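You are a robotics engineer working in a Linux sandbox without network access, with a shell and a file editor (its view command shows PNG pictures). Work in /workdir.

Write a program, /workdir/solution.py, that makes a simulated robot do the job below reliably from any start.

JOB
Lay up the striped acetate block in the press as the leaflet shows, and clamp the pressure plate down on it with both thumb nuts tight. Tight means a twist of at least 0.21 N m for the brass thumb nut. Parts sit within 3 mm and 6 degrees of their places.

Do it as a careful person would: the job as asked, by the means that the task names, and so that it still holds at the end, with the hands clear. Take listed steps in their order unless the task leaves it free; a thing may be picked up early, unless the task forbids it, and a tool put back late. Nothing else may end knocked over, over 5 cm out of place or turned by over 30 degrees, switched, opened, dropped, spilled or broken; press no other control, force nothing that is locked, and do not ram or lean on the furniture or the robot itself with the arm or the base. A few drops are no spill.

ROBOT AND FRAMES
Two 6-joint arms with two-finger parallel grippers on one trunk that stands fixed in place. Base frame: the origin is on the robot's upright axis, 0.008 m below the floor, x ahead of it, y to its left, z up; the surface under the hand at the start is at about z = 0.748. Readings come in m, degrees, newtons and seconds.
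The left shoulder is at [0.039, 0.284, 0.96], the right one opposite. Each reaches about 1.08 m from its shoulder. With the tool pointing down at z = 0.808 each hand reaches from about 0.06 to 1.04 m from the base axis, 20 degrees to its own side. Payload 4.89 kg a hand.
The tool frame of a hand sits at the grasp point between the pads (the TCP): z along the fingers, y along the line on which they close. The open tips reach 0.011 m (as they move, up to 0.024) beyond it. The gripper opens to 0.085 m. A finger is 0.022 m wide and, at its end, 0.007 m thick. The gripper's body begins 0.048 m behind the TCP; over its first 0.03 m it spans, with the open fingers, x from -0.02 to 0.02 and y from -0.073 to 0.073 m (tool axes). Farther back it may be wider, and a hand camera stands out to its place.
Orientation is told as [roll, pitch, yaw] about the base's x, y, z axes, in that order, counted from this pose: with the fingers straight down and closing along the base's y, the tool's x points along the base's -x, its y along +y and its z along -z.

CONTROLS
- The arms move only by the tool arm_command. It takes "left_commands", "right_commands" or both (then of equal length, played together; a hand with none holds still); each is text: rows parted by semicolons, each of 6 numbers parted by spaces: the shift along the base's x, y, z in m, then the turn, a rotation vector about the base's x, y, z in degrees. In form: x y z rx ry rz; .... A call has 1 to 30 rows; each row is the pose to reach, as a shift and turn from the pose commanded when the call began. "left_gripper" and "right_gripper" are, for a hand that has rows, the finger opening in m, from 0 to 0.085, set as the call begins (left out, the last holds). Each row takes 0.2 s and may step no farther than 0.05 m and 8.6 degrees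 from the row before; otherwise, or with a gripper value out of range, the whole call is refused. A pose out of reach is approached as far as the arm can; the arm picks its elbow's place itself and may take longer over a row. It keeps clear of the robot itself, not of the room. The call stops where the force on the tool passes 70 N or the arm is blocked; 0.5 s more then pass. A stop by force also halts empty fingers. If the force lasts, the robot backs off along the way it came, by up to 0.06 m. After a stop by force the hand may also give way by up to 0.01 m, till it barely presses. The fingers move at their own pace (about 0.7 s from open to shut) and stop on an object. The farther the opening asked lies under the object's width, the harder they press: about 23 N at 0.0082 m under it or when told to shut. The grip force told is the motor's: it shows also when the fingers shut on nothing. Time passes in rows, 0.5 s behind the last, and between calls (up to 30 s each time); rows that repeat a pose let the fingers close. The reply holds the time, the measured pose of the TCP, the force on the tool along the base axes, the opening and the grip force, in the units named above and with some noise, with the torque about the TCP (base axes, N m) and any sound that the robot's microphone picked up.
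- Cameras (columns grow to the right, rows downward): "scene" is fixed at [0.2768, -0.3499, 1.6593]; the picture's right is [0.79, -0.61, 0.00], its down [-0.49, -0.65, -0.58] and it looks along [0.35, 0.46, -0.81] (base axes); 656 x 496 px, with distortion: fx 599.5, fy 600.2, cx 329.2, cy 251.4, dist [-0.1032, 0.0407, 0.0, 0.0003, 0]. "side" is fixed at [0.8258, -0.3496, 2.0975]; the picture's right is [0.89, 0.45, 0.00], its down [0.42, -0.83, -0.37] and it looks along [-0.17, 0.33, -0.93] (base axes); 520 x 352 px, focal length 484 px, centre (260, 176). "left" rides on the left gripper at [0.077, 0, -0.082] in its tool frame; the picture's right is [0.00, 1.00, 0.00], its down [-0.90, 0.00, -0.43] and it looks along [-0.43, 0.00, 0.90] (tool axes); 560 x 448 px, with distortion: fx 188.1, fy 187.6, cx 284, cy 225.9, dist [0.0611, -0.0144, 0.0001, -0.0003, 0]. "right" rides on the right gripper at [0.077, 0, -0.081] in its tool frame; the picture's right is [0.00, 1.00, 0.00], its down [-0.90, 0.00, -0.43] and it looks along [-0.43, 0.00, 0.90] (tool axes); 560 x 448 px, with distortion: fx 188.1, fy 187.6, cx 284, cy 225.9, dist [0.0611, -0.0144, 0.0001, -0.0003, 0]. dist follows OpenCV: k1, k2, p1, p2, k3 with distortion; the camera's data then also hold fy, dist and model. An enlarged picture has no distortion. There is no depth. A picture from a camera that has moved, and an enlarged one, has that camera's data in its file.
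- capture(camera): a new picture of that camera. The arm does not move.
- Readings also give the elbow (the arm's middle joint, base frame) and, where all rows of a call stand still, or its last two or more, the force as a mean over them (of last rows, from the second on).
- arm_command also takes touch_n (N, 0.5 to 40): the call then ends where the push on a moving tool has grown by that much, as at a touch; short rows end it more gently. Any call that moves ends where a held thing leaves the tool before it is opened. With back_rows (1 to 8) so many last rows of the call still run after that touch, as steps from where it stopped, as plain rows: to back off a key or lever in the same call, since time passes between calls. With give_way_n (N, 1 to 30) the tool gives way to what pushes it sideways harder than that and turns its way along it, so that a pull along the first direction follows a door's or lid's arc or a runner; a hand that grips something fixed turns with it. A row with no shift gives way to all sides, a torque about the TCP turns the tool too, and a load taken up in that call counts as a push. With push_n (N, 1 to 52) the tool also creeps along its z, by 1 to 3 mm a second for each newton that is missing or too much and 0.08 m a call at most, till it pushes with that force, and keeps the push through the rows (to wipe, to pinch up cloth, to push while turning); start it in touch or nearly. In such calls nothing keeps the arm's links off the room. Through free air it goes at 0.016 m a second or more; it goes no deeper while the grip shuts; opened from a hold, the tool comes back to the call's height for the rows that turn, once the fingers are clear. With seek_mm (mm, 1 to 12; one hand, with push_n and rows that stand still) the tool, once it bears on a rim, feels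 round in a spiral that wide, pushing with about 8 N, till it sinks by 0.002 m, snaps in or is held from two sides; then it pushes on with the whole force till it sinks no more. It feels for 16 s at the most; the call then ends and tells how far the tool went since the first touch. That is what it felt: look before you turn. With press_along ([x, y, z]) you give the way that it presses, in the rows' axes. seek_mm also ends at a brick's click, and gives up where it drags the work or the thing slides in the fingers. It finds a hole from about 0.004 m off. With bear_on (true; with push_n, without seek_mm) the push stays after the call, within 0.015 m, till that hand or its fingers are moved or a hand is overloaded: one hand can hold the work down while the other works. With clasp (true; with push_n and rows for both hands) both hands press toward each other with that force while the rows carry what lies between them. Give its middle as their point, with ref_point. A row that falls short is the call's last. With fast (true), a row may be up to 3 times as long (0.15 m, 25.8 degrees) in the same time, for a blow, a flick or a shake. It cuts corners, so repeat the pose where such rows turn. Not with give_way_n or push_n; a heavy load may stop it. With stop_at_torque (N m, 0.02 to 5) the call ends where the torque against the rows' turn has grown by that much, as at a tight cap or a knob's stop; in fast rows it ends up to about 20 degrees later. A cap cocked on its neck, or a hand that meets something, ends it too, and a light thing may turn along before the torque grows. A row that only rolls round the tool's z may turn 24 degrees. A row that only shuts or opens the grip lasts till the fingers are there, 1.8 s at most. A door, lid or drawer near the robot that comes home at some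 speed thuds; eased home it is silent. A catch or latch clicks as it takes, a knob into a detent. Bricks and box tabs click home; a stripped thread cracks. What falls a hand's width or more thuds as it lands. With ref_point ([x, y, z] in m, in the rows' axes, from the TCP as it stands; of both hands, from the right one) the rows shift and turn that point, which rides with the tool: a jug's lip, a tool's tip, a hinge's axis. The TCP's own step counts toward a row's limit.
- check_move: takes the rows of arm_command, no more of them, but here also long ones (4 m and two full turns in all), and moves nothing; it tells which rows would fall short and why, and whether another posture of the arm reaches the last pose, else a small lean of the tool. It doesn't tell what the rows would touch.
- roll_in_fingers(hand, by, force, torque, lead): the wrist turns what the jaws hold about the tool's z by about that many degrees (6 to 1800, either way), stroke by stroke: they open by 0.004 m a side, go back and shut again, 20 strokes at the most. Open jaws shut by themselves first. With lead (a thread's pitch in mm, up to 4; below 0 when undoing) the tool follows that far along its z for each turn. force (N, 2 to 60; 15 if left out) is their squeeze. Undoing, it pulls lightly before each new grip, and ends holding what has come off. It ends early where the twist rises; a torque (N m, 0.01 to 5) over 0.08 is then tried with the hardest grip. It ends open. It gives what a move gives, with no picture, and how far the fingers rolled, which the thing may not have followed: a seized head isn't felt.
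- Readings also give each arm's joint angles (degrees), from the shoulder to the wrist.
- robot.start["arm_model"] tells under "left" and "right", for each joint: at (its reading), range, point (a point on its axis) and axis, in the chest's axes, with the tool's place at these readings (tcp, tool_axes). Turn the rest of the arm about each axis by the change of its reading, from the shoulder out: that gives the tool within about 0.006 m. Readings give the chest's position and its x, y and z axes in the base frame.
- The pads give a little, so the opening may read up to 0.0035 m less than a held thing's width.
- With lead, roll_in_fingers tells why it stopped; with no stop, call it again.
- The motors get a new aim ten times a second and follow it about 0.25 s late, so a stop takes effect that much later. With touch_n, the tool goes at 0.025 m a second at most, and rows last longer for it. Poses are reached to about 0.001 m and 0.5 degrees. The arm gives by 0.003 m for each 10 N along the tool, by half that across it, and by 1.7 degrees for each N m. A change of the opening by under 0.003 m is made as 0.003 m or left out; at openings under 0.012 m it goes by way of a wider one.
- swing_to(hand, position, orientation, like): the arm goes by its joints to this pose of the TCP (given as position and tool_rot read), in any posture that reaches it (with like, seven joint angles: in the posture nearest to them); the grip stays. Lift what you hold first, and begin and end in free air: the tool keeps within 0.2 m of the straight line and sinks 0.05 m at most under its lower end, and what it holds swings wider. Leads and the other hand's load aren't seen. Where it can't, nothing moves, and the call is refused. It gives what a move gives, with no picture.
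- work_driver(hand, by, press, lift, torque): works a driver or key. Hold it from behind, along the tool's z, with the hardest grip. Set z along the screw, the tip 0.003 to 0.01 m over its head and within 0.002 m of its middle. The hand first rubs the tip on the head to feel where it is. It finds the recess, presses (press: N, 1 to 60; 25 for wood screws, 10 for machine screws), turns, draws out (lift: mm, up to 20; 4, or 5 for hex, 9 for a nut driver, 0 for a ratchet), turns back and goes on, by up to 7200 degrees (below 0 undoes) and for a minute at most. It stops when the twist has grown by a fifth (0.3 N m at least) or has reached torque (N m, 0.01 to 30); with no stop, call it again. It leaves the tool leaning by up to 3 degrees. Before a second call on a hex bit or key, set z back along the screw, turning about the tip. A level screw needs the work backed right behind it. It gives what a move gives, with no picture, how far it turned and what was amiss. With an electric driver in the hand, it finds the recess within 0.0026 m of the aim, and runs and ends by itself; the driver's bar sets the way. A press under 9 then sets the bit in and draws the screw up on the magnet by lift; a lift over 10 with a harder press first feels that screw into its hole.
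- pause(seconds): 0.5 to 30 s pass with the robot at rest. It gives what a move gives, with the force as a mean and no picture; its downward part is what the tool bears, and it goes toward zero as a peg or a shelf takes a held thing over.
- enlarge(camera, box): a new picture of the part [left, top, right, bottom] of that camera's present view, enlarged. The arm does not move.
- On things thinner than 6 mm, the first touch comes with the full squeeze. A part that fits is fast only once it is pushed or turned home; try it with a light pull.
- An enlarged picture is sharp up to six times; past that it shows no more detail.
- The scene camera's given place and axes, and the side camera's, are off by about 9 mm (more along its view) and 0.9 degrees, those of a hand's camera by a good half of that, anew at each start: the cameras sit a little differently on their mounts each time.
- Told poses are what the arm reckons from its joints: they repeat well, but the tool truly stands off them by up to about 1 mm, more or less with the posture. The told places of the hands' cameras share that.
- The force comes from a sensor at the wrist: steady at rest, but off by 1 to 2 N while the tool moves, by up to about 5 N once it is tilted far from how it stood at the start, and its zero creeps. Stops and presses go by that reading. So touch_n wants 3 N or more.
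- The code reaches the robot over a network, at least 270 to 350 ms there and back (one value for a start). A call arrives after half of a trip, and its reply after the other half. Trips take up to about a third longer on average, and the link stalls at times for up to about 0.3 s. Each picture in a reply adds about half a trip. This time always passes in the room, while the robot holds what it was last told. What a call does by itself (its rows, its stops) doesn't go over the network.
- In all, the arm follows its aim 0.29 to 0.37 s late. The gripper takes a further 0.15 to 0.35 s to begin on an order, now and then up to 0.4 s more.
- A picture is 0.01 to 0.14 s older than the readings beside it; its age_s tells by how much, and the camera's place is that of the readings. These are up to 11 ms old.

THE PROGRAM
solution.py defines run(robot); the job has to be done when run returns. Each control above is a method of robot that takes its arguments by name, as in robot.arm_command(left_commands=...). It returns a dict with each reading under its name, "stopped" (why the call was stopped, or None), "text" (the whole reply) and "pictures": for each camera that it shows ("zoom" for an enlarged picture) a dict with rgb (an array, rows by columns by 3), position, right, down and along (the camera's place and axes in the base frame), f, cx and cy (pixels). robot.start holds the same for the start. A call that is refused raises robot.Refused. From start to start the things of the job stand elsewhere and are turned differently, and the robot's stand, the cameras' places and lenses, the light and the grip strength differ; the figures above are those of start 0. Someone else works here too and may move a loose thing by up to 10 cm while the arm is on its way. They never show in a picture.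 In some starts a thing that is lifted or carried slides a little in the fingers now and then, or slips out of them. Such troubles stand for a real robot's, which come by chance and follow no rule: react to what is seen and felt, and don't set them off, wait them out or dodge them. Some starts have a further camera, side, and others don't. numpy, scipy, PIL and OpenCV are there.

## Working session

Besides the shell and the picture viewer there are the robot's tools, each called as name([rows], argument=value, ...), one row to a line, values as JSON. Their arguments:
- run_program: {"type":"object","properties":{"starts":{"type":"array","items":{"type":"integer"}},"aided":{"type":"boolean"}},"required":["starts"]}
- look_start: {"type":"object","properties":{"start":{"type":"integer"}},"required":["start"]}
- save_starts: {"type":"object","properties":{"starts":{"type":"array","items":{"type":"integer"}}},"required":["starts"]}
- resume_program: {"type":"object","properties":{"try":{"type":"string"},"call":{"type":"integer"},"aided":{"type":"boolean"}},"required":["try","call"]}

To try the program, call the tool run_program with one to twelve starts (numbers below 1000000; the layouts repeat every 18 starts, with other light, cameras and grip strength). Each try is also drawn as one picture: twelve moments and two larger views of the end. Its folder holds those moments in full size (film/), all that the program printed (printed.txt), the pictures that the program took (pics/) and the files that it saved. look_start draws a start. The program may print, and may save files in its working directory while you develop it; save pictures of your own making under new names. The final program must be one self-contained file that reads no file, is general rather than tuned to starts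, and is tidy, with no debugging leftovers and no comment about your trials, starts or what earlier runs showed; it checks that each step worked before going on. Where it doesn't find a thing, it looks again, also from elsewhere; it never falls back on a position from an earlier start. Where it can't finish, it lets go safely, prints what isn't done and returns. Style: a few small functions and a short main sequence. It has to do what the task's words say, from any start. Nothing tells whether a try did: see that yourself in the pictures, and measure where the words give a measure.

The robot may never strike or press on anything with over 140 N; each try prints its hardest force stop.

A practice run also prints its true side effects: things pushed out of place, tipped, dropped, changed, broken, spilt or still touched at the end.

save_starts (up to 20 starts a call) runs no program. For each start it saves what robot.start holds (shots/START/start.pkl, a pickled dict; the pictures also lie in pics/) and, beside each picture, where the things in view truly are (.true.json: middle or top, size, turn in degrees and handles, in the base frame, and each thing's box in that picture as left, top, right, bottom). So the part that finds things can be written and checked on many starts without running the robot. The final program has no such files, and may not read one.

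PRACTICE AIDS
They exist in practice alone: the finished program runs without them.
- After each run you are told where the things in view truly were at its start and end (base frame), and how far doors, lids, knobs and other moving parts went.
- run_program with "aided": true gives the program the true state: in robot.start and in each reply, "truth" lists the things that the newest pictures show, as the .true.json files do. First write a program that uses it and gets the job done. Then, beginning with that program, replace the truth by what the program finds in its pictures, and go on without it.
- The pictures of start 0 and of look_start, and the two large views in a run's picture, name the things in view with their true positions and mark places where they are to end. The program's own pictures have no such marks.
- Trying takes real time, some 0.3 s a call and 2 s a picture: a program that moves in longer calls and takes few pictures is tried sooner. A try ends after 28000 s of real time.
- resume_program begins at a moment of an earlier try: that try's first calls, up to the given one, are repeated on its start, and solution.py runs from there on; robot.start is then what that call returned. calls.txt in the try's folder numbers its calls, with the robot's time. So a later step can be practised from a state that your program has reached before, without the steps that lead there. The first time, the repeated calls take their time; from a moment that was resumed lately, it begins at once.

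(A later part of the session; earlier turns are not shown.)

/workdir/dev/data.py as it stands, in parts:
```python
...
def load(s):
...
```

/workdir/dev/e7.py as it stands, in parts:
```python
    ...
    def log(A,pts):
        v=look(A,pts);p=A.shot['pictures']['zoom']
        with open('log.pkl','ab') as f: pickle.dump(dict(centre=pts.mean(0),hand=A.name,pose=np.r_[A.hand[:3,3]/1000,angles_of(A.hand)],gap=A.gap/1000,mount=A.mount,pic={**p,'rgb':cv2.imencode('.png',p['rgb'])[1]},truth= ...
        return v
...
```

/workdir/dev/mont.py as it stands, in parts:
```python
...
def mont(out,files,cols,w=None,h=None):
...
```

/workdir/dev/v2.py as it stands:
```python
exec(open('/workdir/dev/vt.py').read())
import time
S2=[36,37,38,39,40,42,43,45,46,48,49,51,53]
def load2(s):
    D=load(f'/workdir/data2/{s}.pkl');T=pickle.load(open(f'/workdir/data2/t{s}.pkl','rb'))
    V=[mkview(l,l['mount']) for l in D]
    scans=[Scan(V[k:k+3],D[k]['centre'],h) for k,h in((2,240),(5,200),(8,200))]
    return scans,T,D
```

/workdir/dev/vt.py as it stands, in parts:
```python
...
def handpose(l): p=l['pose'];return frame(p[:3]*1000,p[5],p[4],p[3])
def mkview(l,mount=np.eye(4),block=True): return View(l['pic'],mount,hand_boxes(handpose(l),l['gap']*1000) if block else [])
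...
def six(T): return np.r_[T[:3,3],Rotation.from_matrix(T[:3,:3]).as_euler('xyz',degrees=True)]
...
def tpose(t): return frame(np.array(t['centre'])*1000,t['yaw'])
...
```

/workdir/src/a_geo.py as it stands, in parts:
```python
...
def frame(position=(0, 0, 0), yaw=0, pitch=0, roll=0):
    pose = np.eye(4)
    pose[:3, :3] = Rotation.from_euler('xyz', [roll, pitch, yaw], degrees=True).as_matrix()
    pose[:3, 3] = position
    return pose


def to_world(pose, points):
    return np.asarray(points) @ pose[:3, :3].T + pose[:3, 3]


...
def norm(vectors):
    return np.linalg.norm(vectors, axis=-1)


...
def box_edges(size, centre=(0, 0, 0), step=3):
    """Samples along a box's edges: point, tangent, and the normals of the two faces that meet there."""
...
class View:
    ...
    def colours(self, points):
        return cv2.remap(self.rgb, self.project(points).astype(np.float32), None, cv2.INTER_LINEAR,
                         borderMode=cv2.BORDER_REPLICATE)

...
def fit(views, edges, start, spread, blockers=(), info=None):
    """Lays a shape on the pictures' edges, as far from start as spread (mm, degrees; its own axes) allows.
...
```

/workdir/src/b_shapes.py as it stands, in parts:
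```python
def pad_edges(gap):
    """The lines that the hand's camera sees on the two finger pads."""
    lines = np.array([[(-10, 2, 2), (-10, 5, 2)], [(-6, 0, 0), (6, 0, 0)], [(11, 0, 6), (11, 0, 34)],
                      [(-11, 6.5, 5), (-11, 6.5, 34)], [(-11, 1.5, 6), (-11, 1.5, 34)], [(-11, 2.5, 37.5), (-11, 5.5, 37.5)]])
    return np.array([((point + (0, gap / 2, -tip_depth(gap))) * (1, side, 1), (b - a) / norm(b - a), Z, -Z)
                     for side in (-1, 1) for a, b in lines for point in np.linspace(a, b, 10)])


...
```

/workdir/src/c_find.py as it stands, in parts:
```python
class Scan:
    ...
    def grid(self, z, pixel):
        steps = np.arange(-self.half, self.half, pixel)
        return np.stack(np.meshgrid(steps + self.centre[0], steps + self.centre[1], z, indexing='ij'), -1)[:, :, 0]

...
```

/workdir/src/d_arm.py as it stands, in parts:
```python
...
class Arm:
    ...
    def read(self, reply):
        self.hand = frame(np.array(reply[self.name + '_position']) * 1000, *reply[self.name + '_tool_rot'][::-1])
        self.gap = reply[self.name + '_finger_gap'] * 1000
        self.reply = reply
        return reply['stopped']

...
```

View /workdir/v/a.png

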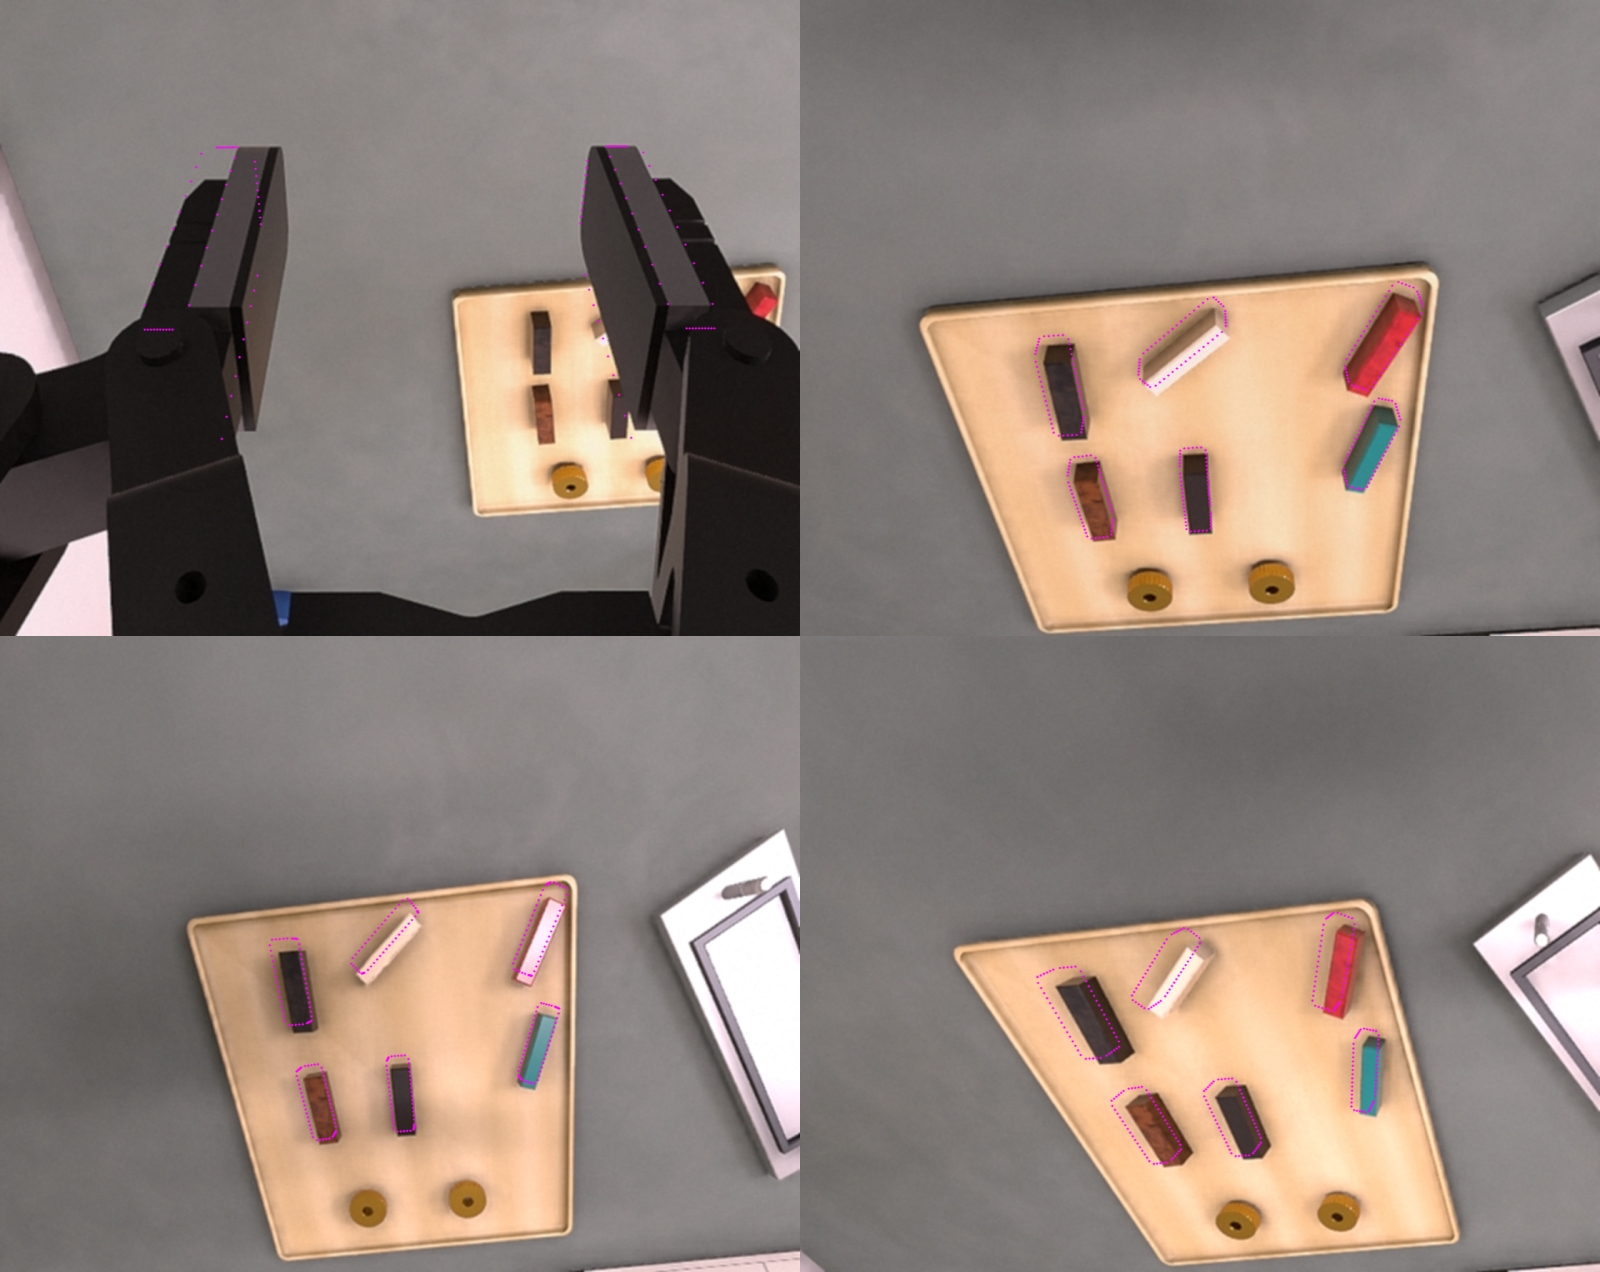

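```bash
cd /workdir && cat > dev/t.py <<'E'
exec(open('/workdir/dev/v2.py').read())
def cal(l):
    view=mkview(l,block=False)
    to_camera = np.linalg.inv(view.camera) @ handpose(l)
    edges = pad_edges(l['gap']*1000) @ to_camera[:3, :3].T
    edges[:, 0] += to_camera[:3, 3]
    R=[fit([view], edges, view.camera@frame(d*Z), (5, 5, 4, 0.35, 0.35, 0.35)) for d in (-14,-7,0,7,14)]
    seen,q=max(R,key=lambda r:r[1])
    return np.linalg.inv(seen)@view.camera,np.array([r[1] for r in R])
M={}
for s in S2:
    D=load(f'/workdir/data2/{s}.pkl')
    for k in(0,1):
        m,q=cal(D[k]);M[s,D[k]['hand']]=m;print(s,k,q,six(m))
pickle.dump(M,open('dev/M2.pkl','wb'))
E
python dev/t.py
```

```text
36 0 [0.37 1.   1.   1.   1.  ] [-1.    2.16 -1.26 -0.23 -0.21 -0.51]
36 1 [0.98 0.98 0.98 0.98 0.46] [-2.42  0.41  3.9   0.23  0.09  0.22]
37 0 [0.42 0.45 1.   1.   1.  ] [-2.14 -4.05 -4.34 -0.55 -0.    0.  ]
37 1 [0.99 0.99 0.99 0.38 0.38] [-3.39  0.94  8.24 -0.18 -0.46  0.36]
38 0 [0.97 0.97 0.97 0.97 0.4 ] [-0.68  5.07 -1.53  0.37 -0.05 -0.15]
38 1 [1.   1.   1.   0.42 0.44] [ 4.86  0.15  8.83 -0.17 -0.38 -0.58]
39 0 [1.   1.   1.   0.27 0.27] [ 3.45 -1.83  8.17 -0.17 -0.31 -0.04]
39 1 [0.25 0.31 1.   1.   1.  ] [ -0.8   -0.06 -11.84  -0.05  -0.26  -0.49]
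40 0 [1.   1.   1.   0.39 0.41] [-5.52  4.81 10.43  0.31 -0.08 -0.29]
40 1 [1.   1.   1.   1.   0.17] [-0.35  4.74  8.94 -0.03 -0.05 -0.35]
42 0 [0.38 0.37 1.   1.   1.  ] [-0.75  7.06 -6.96  0.26  0.2  -0.25]
42 1 [0.99 0.99 0.99 0.38 0.38] [ 1.74  2.56  9.59  0.14 -0.15  0.31]
43 0 [1.  1.  1.  1.  0.3] [-1.69  1.97  5.5   0.78 -0.08  0.18]
43 1 [0.97 0.97 0.97 0.97 0.27] [ 5.96 -0.09  6.94  0.21 -0.17  0.23]
45 0 [1.   1.   1.   0.38 0.33] [-1.8   7.15  7.87  0.34 -0.17  0.1 ]
45 1 [0.39 0.98 0.98 0.98 0.98] [ 3.23  2.38 -2.54  0.33 -0.22  0.1 ]
46 0 [0.36 1.   1.   1.   1.  ] [-0.37  1.3  -0.72  0.09 -0.1  -0.02]
46 1 [0.98 0.98 0.98 0.98 0.38] [ 2.94  1.33  1.98 -0.03  0.04 -0.25]
48 0 [1.   1.   1.   0.37 0.33] [ 0.53  1.88  9.76 -0.14  0.51  0.27]
48 1 [0.3  0.4  0.99 0.99 0.99] [  2.24  -0.18 -13.99   0.33  -0.16   0.24]
49 0 [0.3 1.  1.  1.  1. ] [-2.37  6.16 -8.91  0.13  0.2   0.29]
49 1 [0.25 0.99 0.99 0.99 0.99] [ 1.29  3.33 -7.56  0.13 -0.77 -0.56]
51 0 [0.33 0.42 0.42 0.99 0.99] [ -5.73  -2.83 -15.     0.27  -0.02   0.17]
51 1 [0.98 0.98 0.98 0.98 0.35] [6.6  0.83 9.15 0.26 0.1  0.17]
53 0 [0.39 1.   1.   1.   1.  ] [-3.97  0.15 -5.49  0.08  0.04 -0.2 ]
53 1 [0.43 1.   1.   1.   1.  ] [ 0.59 -0.61 -4.98  0.57  0.27  0.04]
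```

```bash
cd /workdir
python - <<'E'
s=open('/workdir/dev/v2.py').read()
s=s.replace("V=[mkview(l,l['mount']) for l in D]","M=pickle.load(open('/workdir/dev/M2.pkl','rb'));V=[mkview(l,M[s,l['hand']]) for l in D]")
open('/workdir/dev/v2.py','w').write(s)
E
cat > dev/t.py <<'E'
exec(open('/workdir/dev/v2.py').read())
rows=[];F=[]
for s in S2:
    sc,T,D=load2(s);row=[]
    for t in sorted(T[1:14],key=lambda t:t['name']):
        p=tpose(t);k=1 if p[1,3]>T[0]['centre'][1]*1000 else 2;size=np.array(t['size'])*1000
        f,q=fit(sc[k].views,box_edges(size),p,(2,2,2,0,0,2))
        pts=to_world(f,np.array([[(x,y,.5) for x in(-.25,0,.25) for y in np.linspace(-.4,.4,15)]])*size)
        c=np.array([v.colours(pts)[0] for v in sc[k].views])
        bg=np.array([np.median(v.rgb.reshape(-1,3),0) for v in sc[k].views])
        F.append((s,k,t['name'].split()[0],c,bg))
        row.append(np.pad(np.median(c,1)[None].repeat(50,0).repeat(34,1),((2,2),(4,4),(0,0))))
    rows.append(np.hstack(row))
cv2.imwrite('v/a.png',np.vstack(rows)[...,::-1])
pickle.dump(F,open('dev/F.pkl','wb'))
ims=[]
for s in S2[:12]:
    sc,T,D=load2(s);ims.append(sc[0].views[0].rgb[::-1,::-1,::-1].astype(np.uint8))
mont('v/b.png',ims,4,450)
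E
python dev/t.py
```

```text
[ WARN:0@5.943] global loadsave.cpp:1063 imwrite_ Unsupported depth image for selected encoder is fallbacked to CV_8U.
```

View /workdir/v/a.png

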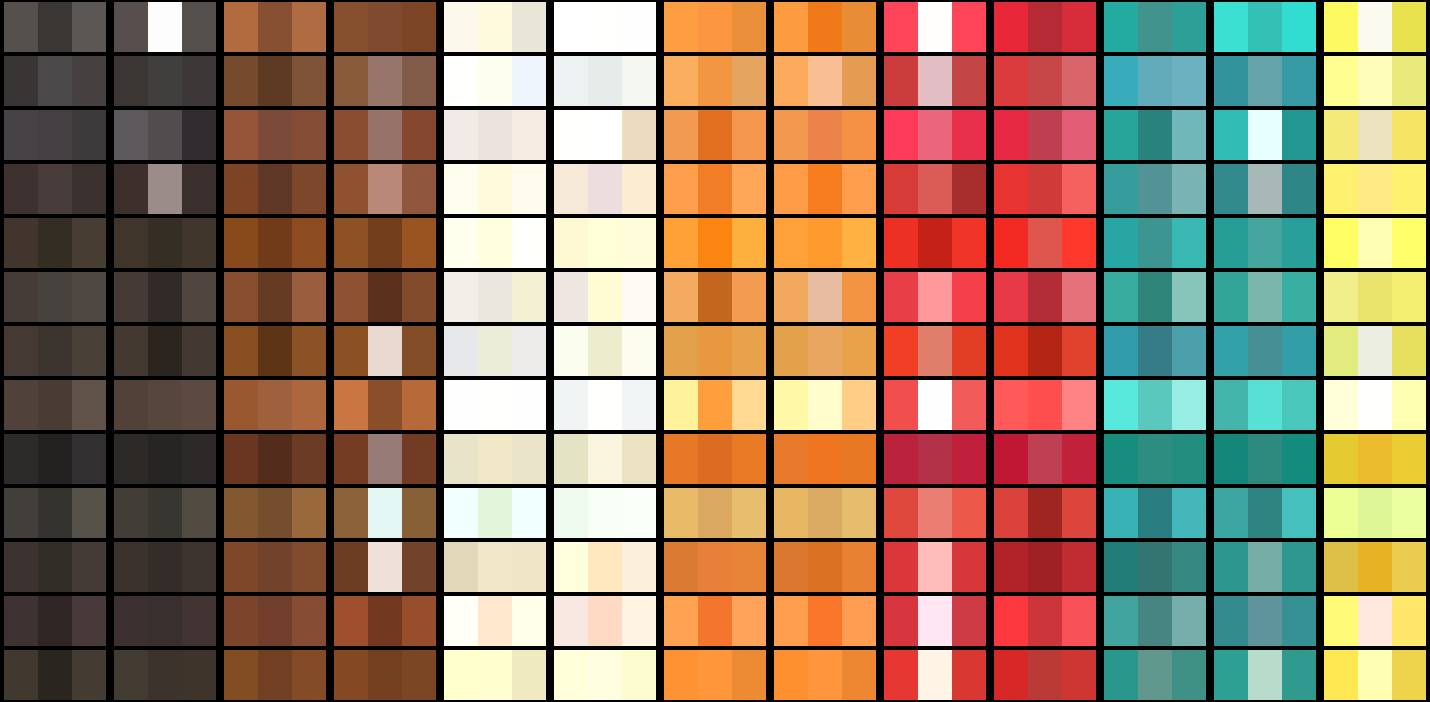

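View /workdir/v/b.png

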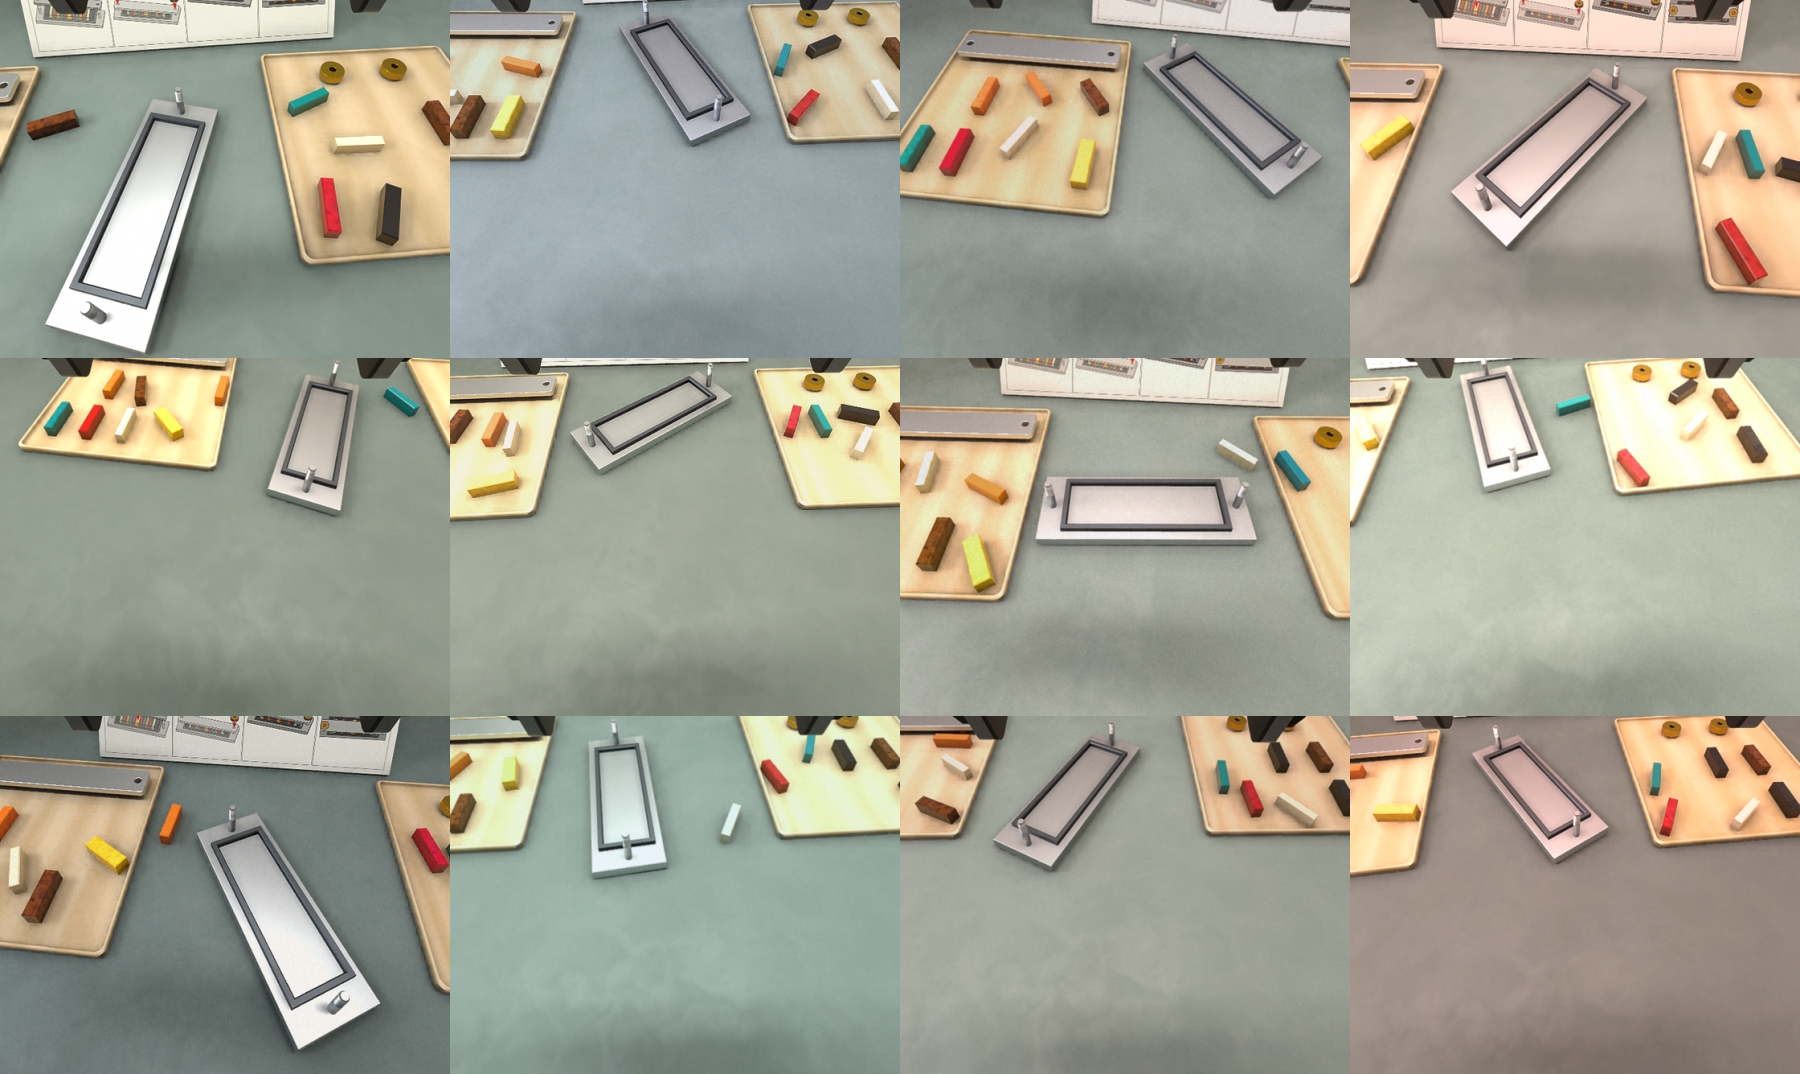

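```bash
cd /workdir && cat > dev/t.py <<'E'
exec(open('/workdir/dev/v2.py').read())
F=pickle.load(open('dev/F.pkl','rb'))
names=sorted({f[2] for f in F});y=np.array([names.index(f[2]) for f in F])
def pick(f):
    c=np.median(f[3],1);return c[c.min(1).argmin()]
C=np.array([pick(f) for f in F])
def lab(c): return cv2.cvtColor((c[None]/255).astype('f'),cv2.COLOR_RGB2Lab)[0]
def f1(c): return np.c_[np.log((c[:,0]+25)/(c[:,1]+25)),np.log((c[:,1]+50)/(c[:,2]+50)),.6*np.log(c.max(1)+10)]
def f2(c):
    h=cv2.cvtColor((c[None]/255).astype('f'),cv2.COLOR_RGB2HSV)[0];s=h[:,1].clip(0,.6);a=np.radians(h[:,0]);return np.c_[s*np.cos(a),s*np.sin(a),h[:,2]*.6]
for ft in (lab,f1,f2):
    x=ft(C);m=np.array([np.median(C[y==i],0) for i in range(7)]);mu=ft(m)
    d=norm(x[:,None]-mu);own=d[np.arange(len(y)),y];d2=d.copy();d2[np.arange(len(y)),y]=1e9
    r=own/d2.min(1)
    print(ft.__name__,[(F[i][0],names[y[i]],names[d2[i].argmin()],round(float(r[i]),2)) for i in np.argsort(-r)[:7]],own.max())
print(dict(zip(names,m.round())))
for i in range(7): print(names[i],x[y==i].mean(0),x[y==i].std(0))
E
python dev/t.py
```

```text
lab [(45, 'orange', 'yellow', 1.09), (45, 'yellow', 'cream', 1.08), (49, 'yellow', 'orange', 0.97), (48, 'orange', 'yellow', 0.83), (46, 'yellow', 'orange', 0.81), (48, 'orange', 'yellow', 0.78), (45, 'teal', 'cream', 0.66)] 33.756775
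f1 [(45, 'yellow', 'cream', 1.72), (45, 'orange', 'cream', 1.46), (48, 'orange', 'yellow', 1.21), (48, 'orange', 'yellow', 1.16), (49, 'yellow', 'orange', 1.04), (46, 'yellow', 'orange', 0.98), (37, 'orange', 'yellow', 0.74)] 0.43449658
f2 [(45, 'yellow', 'cream', 1.56), (49, 'yellow', 'orange', 0.82), (46, 'yellow', 'orange', 0.78), (48, 'yellow', 'cream', 0.69), (48, 'red', 'brown', 0.64), (45, 'orange', 'yellow', 0.61), (43, 'red', 'brown', 0.6)] 0.28257385
{'black': array([57., 48., 46.], dtype=float32), 'brown': array([115.,  66.,  36.], dtype=float32), 'cream': array([241., 237., 211.], dtype=float32), 'orange': array([241., 144.,  48.], dtype=float32), 'red': array([219.,  50.,  57.], dtype=float32), 'teal': array([ 47., 155., 151.], dtype=float32), 'yellow': array([236., 229.,  99.], dtype=float32)}
black [0.17 0.07 0.13] [0.08 0.06 0.03]
brown [0.55 0.22 0.28] [0.01 0.03 0.04]
cream [0.07 0.09 0.58] [0.07 0.05 0.02]
orange [0.52 0.28 0.56] [0.04 0.03 0.04]
red [ 0.6  -0.01  0.5 ] [0.   0.05 0.06]
teal [-0.6   0.02  0.38] [0.   0.05 0.06]
yellow [0.31 0.44 0.57] [0.09 0.06 0.02]
```

```bash
cd /workdir && cat > dev/t.py <<'E'
exec(open('/workdir/dev/v2.py').read())
def faces(views,pose,size,blockers=()):
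    top,side=[],[]
    for v in views:
        for n in (Z,X,-X,Y,-Y):
            g=np.array(list(itertools.product((-.25,0,.25),np.linspace(-.4,.4,9),(-.1,.1,.3))))
            pts=to_world(pose,(g*(1-abs(n))+n/2)*size)
            sight=v.eye-pts[0];c=sight@pose[:3,:3]@n/norm(sight)
            if c>.25: (top if n[2] else side).append(np.r_[np.median(v.colours(pts[None])[0],0),c])
    return np.array(top),np.array(side)
F=[]
for s in S2:
    sc,T,D=load2(s)
    for t in sorted(T[1:14],key=lambda t:t['name']):
        p=tpose(t);k=1 if p[1,3]>T[0]['centre'][1]*1000 else 2;size=np.array(t['size'])*1000
        f,q=fit(sc[k].views,box_edges(size),p,(2,2,2,0,0,2))
        qs=[fit(sc[k].views,box_edges((w,50,18)),f,(1,1,1,0,0,1))[1] for w in (10,12,14,16)]
        bg=np.median([np.median(v.rgb.reshape(-1,3),0) for v in sc[k].views],0)
        F.append((s,k,t['name'].split()[0],*faces(sc[k].views,f,size),bg,np.array(qs)))
pickle.dump(F,open('dev/F.pkl','wb'))
names=sorted({f[2] for f in F})
for n in names: 
    q=np.array([f[6] for f in F if f[2]==n]);print(n,q.mean(0),np.bincount(q.argmax(1),minlength=4))
rows=[]
for s in S2:
    rows.append(np.hstack([np.pad(np.array([f[3][f[3][:,:3].min(1).argmin(),:3],np.median(f[4][:,:3],0),f[4][f[4][:,3].argmax(),:3]])[None].repeat(40,0).repeat(30,1),((2,2),(4,4),(0,0))) for f in F if f[0]==s]))
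cv2.imwrite('v/a.png',np.vstack(rows)[...,::-1].astype(np.uint8))
E
python dev/t.py
```

```text
black [0.67 0.76 0.93 0.64] [ 0  1 25  0]
brown [0.66 0.8  0.93 0.66] [ 0  3 23  0]
cream [0.79 0.64 0.67 0.59] [24  1  1  0]
orange [0.71 0.91 0.74 0.7 ] [ 0 25  1  0]
red [0.7  0.9  0.62 0.7 ] [ 1 25  0  0]
teal [0.93 0.87 0.65 0.71] [22  4  0  0]
yellow [0.58 0.63 0.66 0.83] [ 0  0  0 13]
```

View /workdir/v/a.png

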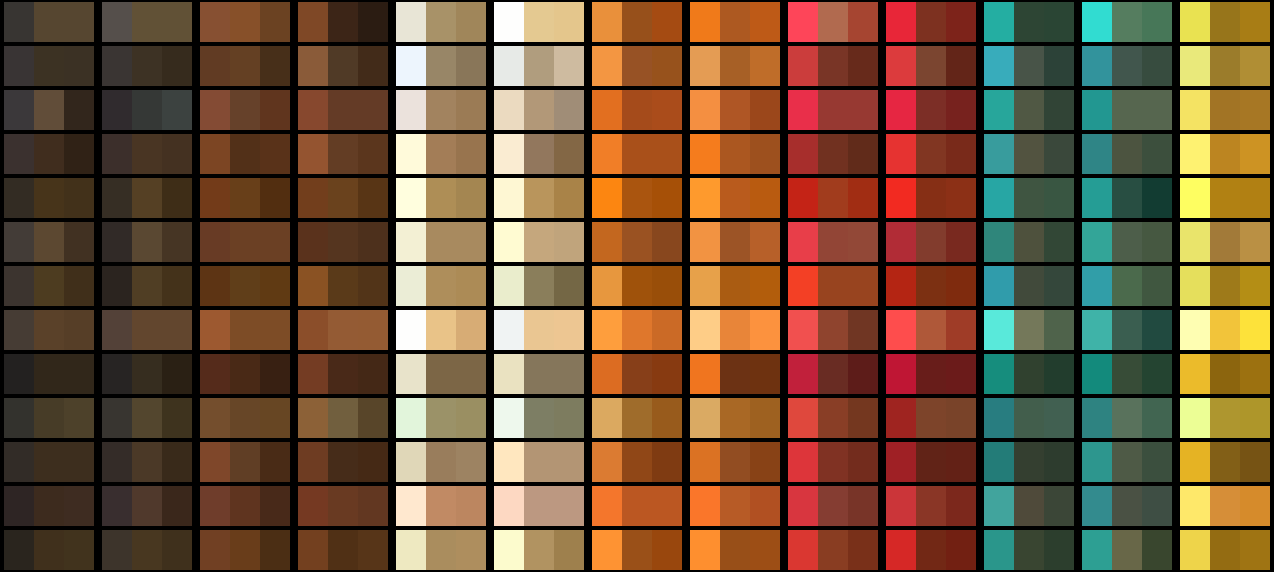

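```bash
cd /workdir && cat > dev/t.py <<'E'
exec(open('/workdir/dev/v2.py').read())
F=pickle.load(open('dev/F.pkl','rb'))
names=sorted({f[2] for f in F});y=np.array([names.index(f[2]) for f in F])
W=dict(black=14,brown=14,cream=10,orange=12,red=12,teal=11,yellow=16)
TOP=np.array([f[3][f[3][:,:3].min(1).argmin(),:3] for f in F]);SID=np.array([f[4][f[4][:,3].argmax(),:3] for f in F]);BG=np.array([f[5] for f in F])
Q=np.array([[np.interp(W[n],(10,12,14,16),f[6]) for n in names] for f in F])
def f1(c,k=.6): return np.c_[np.log((c[:,0]+25)/(c[:,1]+25)),np.log((c[:,1]+50)/(c[:,2]+50)),k*np.log(c.max(1)+10)]
def ev(tag,x,wq=0):
    mu=np.array([np.mean(x[y==i],0) for i in range(7)])
    d=norm(x[:,None]-mu)+wq*(Q.max(1)[:,None]-Q);own=d[np.arange(len(y)),y];d2=d.copy();d2[np.arange(len(y)),y]=1e9
    r=d2.min(1)-own
    print(tag,own.max().round(2),[(F[i][0],names[y[i]][:3],names[d2[i].argmin()][:3],round(float(r[i]),2)) for i in np.argsort(r)[:6]])
for wq in (0,1):
  for k in(.3,.5):
    ev('top',f1(TOP,k),wq);ev('avg',f1((TOP+SID)/2,k),wq);ev('both',np.c_[f1(TOP,k),f1(SID,k)]*.7,wq)
    n=(BG/150)**.5
    ev('avgn',f1((TOP+SID)/2/n,k),wq)
print({n:np.exp(np.log((TOP+SID)/2)[y==i].mean(0)).round() for i,n in enumerate(names)})
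E
python dev/t.py
```

```text
top 0.47 [(45, 'yel', 'cre', -0.15), (45, 'ora', 'cre', -0.11), (48, 'ora', 'bro', -0.04), (48, 'ora', 'yel', -0.03), (37, 'ora', 'bro', 0.03), (49, 'yel', 'ora', 0.07)]
avg 0.37 [(48, 'ora', 'bro', 0.02), (48, 'ora', 'bro', 0.03), (45, 'ora', 'bro', 0.03), (45, 'bla', 'bro', 0.09), (36, 'bla', 'cre', 0.11), (37, 'ora', 'bro', 0.12)]
both 0.38 [(48, 'ora', 'yel', 0.02), (48, 'ora', 'yel', 0.03), (45, 'ora', 'yel', 0.05), (43, 'ora', 'yel', 0.07), (49, 'yel', 'ora', 0.09), (36, 'bla', 'cre', 0.12)]
avgn 0.43 [(45, 'ora', 'bro', -0.01), (48, 'ora', 'bro', 0.02), (48, 'ora', 'bro', 0.04), (45, 'bla', 'bro', 0.1), (37, 'ora', 'bro', 0.13), (46, 'yel', 'ora', 0.15)]
top 0.47 [(45, 'yel', 'cre', -0.15), (45, 'ora', 'cre', -0.11), (48, 'ora', 'yel', -0.03), (48, 'ora', 'yel', -0.03), (49, 'yel', 'ora', 0.07), (46, 'yel', 'ora', 0.09)]
avg 0.37 [(45, 'bla', 'bro', 0.03), (48, 'ora', 'yel', 0.04), (48, 'ora', 'yel', 0.05), (45, 'ora', 'yel', 0.08), (46, 'bro', 'bla', 0.11), (45, 'bro', 'ora', 0.14)]
both 0.38 [(48, 'ora', 'yel', 0.02), (48, 'ora', 'yel', 0.04), (45, 'ora', 'yel', 0.04), (43, 'ora', 'yel', 0.07), (45, 'bla', 'bro', 0.08), (49, 'yel', 'ora', 0.08)]
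avgn 0.43 [(45, 'bla', 'bro', 0.04), (45, 'ora', 'yel', 0.07), (48, 'ora', 'yel', 0.1), (48, 'ora', 'yel', 0.11), (45, 'bro', 'ora', 0.14), (46, 'yel', 'ora', 0.15)]
top 0.47 [(45, 'ora', 'yel', 0.05), (45, 'yel', 'cre', 0.05), (43, 'bro', 'ora', 0.05), (48, 'ora', 'bro', 0.13), (45, 'bro', 'ora', 0.16), (45, 'bla', 'bro', 0.2)]
avg 0.37 [(45, 'bro', 'ora', 0.08), (45, 'bla', 'bro', 0.09), (48, 'bro', 'bla', 0.13), (46, 'bro', 'bla', 0.16), (43, 'bro', 'ora', 0.16), (37, 'bro', 'bla', 0.17)]
both 0.38 [(45, 'bro', 'ora', 0.07), (45, 'bla', 'bro', 0.12), (45, 'ora', 'yel', 0.15), (48, 'bro', 'bla', 0.16), (43, 'bro', 'ora', 0.18), (46, 'bro', 'bla', 0.18)]
avgn 0.43 [(45, 'bla', 'bro', 0.1), (45, 'bro', 'ora', 0.13), (45, 'ora', 'yel', 0.17), (43, 'bro', 'ora', 0.18), (48, 'bro', 'bla', 0.18), (48, 'ora', 'bro', 0.19)]
top 0.47 [(45, 'ora', 'yel', 0.05), (45, 'yel', 'cre', 0.05), (43, 'bro', 'ora', 0.12), (45, 'bla', 'bro', 0.17), (45, 'bro', 'ora', 0.19), (48, 'ora', 'bro', 0.2)]
avg 0.37 [(45, 'bla', 'bro', 0.03), (45, 'bro', 'ora', 0.05), (46, 'bro', 'bla', 0.11), (36, 'bla', 'bro', 0.16), (45, 'bla', 'bro', 0.16), (37, 'bro', 'bla', 0.17)]
both 0.38 [(45, 'bro', 'ora', 0.04), (45, 'bla', 'bro', 0.08), (45, 'ora', 'yel', 0.14), (46, 'bro', 'bla', 0.15), (36, 'bla', 'bro', 0.19), (36, 'bro', 'bla', 0.2)]
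avgn 0.43 [(45, 'bla', 'bro', 0.04), (45, 'bro', 'ora', 0.13), (45, 'bla', 'bro', 0.16), (45, 'ora', 'yel', 0.17), (43, 'red', 'ora', 0.19), (36, 'bla', 'bro', 0.2)]
{'black': array([60., 49., 39.]), 'brown': array([103.,  60.,  33.]), 'cream': array([204., 188., 157.]), 'orange': array([201., 110.,  38.]), 'red': array([168.,  47.,  41.]), 'teal': array([ 49., 117., 106.]), 'yellow': array([210., 181.,  63.])}
```

```bash
cd /workdir && cat dev/e5.py | head -80; cat dev/e4.py | head -60; grep -n "def " dev/lib0.py; cat runs/010_start0/printed.txt | head -40
```

```text
import sys,time
def P(xy,z,yaw): return np.r_[xy[0],xy[1],z,0,0,yaw]
def tr(rep): return [(t['name'][:5],t['centre'],t['yaw'],t['tilt']) for t in rep['truth'] if 'bar' not in t['name']]
def spin(L,by,dz,rate=23,**kw):
    n=int(np.ceil(abs(by)/rate))
    rows=';'.join('0 0 %f 0 0 %f'%(dz*k/n,by*k/n) for k in range(1,n+1))
    return L.take(L.r.arm_command(left_commands=rows,**kw))

def run(robot):
    sys.stdout=open('out.txt','w',buffering=1)
    L,R=Arm(robot,'left'),Arm(robot,'right')
    c=np.array([.6176,.1594,.748]);y=-12.2;z0=.748;u=ax(y);H=z0+.11
    def show(r,a=''): print(a,L.pose[[2,5]],L.force,L.gap,r['left_gripper_force'],'T',r['left_ft_torque'][2],(r['stopped'] or '')[:45],[(t[2],t[3]) for t in tr(r)],extra(r)[1:3] if not r['stopped'] else '')
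    def regrip(q):
        L.grip(.04);spin(L,120-L.pose[5]+1e-3,0);L.go(P(q,L.pose[2],120));L.grip(0)
    q=c-.1*u
    L.grip(0);show(spin(L,150,.0005),'undo');L.grip(.04)
    q=c+.1*u
    L.go(P(L.pose,H,L.pose[5]));spin(L,120-L.pose[5],0);L.go(P(q,H,120),P(q,.8184,120));L.grip(0)
    show(spin(L,-260,-.0009,stop_at_torque=.1));regrip(q)
    show(spin(L,-260,-.0009,rate=15,stop_at_torque=.15));L.grip(.04)
    spin(L,120-L.pose[5],0);L.go(P(q,.8135,120));L.grip(0)
    for T in (.2,.25,.3,.35):
        show(spin(L,-24,0,rate=2,stop_at_torque=T),('deep',T));robot.pause(seconds=1)
    L.go(np.r_[L.pose[:3]+.003*ax(L.pose[5]+90),L.pose[3:]],say='side')
    for T in (.25,.3,.35):
        show(spin(L,-24,0,rate=2,stop_at_torque=T,ref_point=[q[0]-L.pose[0],q[1]-L.pose[1],0]),('side',T));robot.pause(seconds=1)
    L.grip(.04);L.go(P(q,.835,L.pose[5]));spin(L,120-L.pose[5],0);L.go(P(q,.831,120),grip=.016);L.grip(.016)
    L.go(P(q,.822,120),step=.002,touch_n=5,say='top')
    for F,T in ((20,.15),(30,.2),(40,.25),(40,.3),(50,.35),(50,.4),(50,.5)):
        rows=';'.join(['0 0 0 0 0 0']*6+['0 0 0 0 0 %f'%(-2*k) for k in range(1,16)])
        show(L.take(robot.arm_command(left_commands=rows,push_n=F,stop_at_torque=T)),('top',F,T));show(L.take(robot.pause(seconds=1)))

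import sys,time
def P(xy,z,yaw): return np.r_[xy[0],xy[1],z,0,0,yaw]
def tr(rep): return [(t['name'][:5],t['centre'],t['yaw'],t['tilt']) for t in rep['truth'] if 'bar' not in t['name']]
def spin(L,by,dz,rate=23,**kw):
    n=int(np.ceil(abs(by)/rate))
    rows=';'.join('0 0 %f 0 0 %f'%(dz*k/n,by*k/n) for k in range(1,n+1))
    return L.take(L.r.arm_command(left_commands=rows,**kw))
def run(robot):
    sys.stdout=open('out.txt','w',buffering=1)
    L,R=Arm(robot,'left'),Arm(robot,'right')
    R.go([.6,-.3,1.0,0,0,0],[.36,-.29,1.1,0,0,0])
    c=np.array([.6176,.1596,.748]);y=-12.2;z0=.748;u=ax(y);H=z0+.11;zz=z0+.054+.015+.0139
    for p,s in zip(([.779,-.046],[0.785191,-0.125779]),(1,-1)):
        zt=.768
        L.go(P(L.pose,H,L.pose[5]),P(p,H,0),P(p,zt+.04,0),grip=.045)
        L.go(P(p,zt+.0239-.010,0),step=.01,touch_n=6);L.grip(.02)
        q=c+s*.1*u
        L.go(P(p,H,0),P(q,H,130),P(q,zz+.012,130))
        L.go(P(q,zz+.003,130))
        L.go(P(q,zz-.01,130),step=.002,touch_n=5);print('sunk',zz-L.pose[2]);L.zoom('seat',q+[0,0,.062],4);zs=L.pose[2]
        for k in range(6):
            t0=time.time()
            r=spin(L,-280,-.00125*280/360,stop_at_torque=.1,**(dict(fast=True,rate=25) if s<0 else {}))
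            print('turn',r['t'],L.pose,L.force,L.gap,r['left_ft_torque'],r['stopped'],tr(r)[1:],round(time.time()-t0,1))
            L.grip(.04)
            if k==5: break
            r=spin(L,130-L.pose[5],0)
            L.go(P(q,zs-.00125*280/360*(k+1),130));L.grip(0)
            print(round(time.time()-t0,1))
    for k in range(2):
        r=spin(L,130-L.pose[5],0);L.go(P(q,L.pose[2],130));L.grip(0)
        for j in range(14):
            r=spin(L,-20,-.00125*20/360,rate=10)
            print('fine',r['t'],L.pose[[2,5]],L.force,L.gap,r['left_gripper_force'],r['left_ft_torque'][2],r['stopped'],[(t[1][2],t[2],t[3]) for t in tr(r)],extra(r)[1:])
            if abs(r['left_ft_torque'][2])>.4: break
        L.grip(.04)
5:def rot(p): return Rot.from_euler('xyz',p[3:],degrees=True)
8:    def __init__(s,robot,name):
10:    def take(s,rep):
12:    def go(s,*ways,grip=None,step=.045,say=None,**kw):
27:    def grip(s,g,say=None): return s.go(s.pose,grip=g,say=say)
28:    def shot(s,tag,box=None):
34:    def zoom(s,tag,pt,z=3):
42:def extra(rep):
44:def find(rep,name): return [t for t in rep['truth'] if name in t['name']]
45:def wrap(a,p=180): return (a+p/2)%p-p/2
46:def ax(y): return np.array([np.cos(np.radians(y)),np.sin(np.radians(y)),0])
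```

```bash
cd /workdir && cat > dev/t.py <<'E'
exec(open('/workdir/dev/v2.py').read())
P=pickle.load(open('dev/P.pkl','rb'))
sc,T,D=load2(46);z=T[0]['foot_top_z'][0]*1000
s=sc[1]
ims=[]
for h in (5,8,11,14):
    g=s.grid(z+h,.5)
    ims.append(np.stack([v.colours(g)[...,0]/np.median(v.colours(g)[...,0])*150 for v in s.views],-1).clip(0,255).astype(np.uint8))
mont('v/a.png',ims,2,750)
E
python dev/t.py
```

```text
(no output)
```

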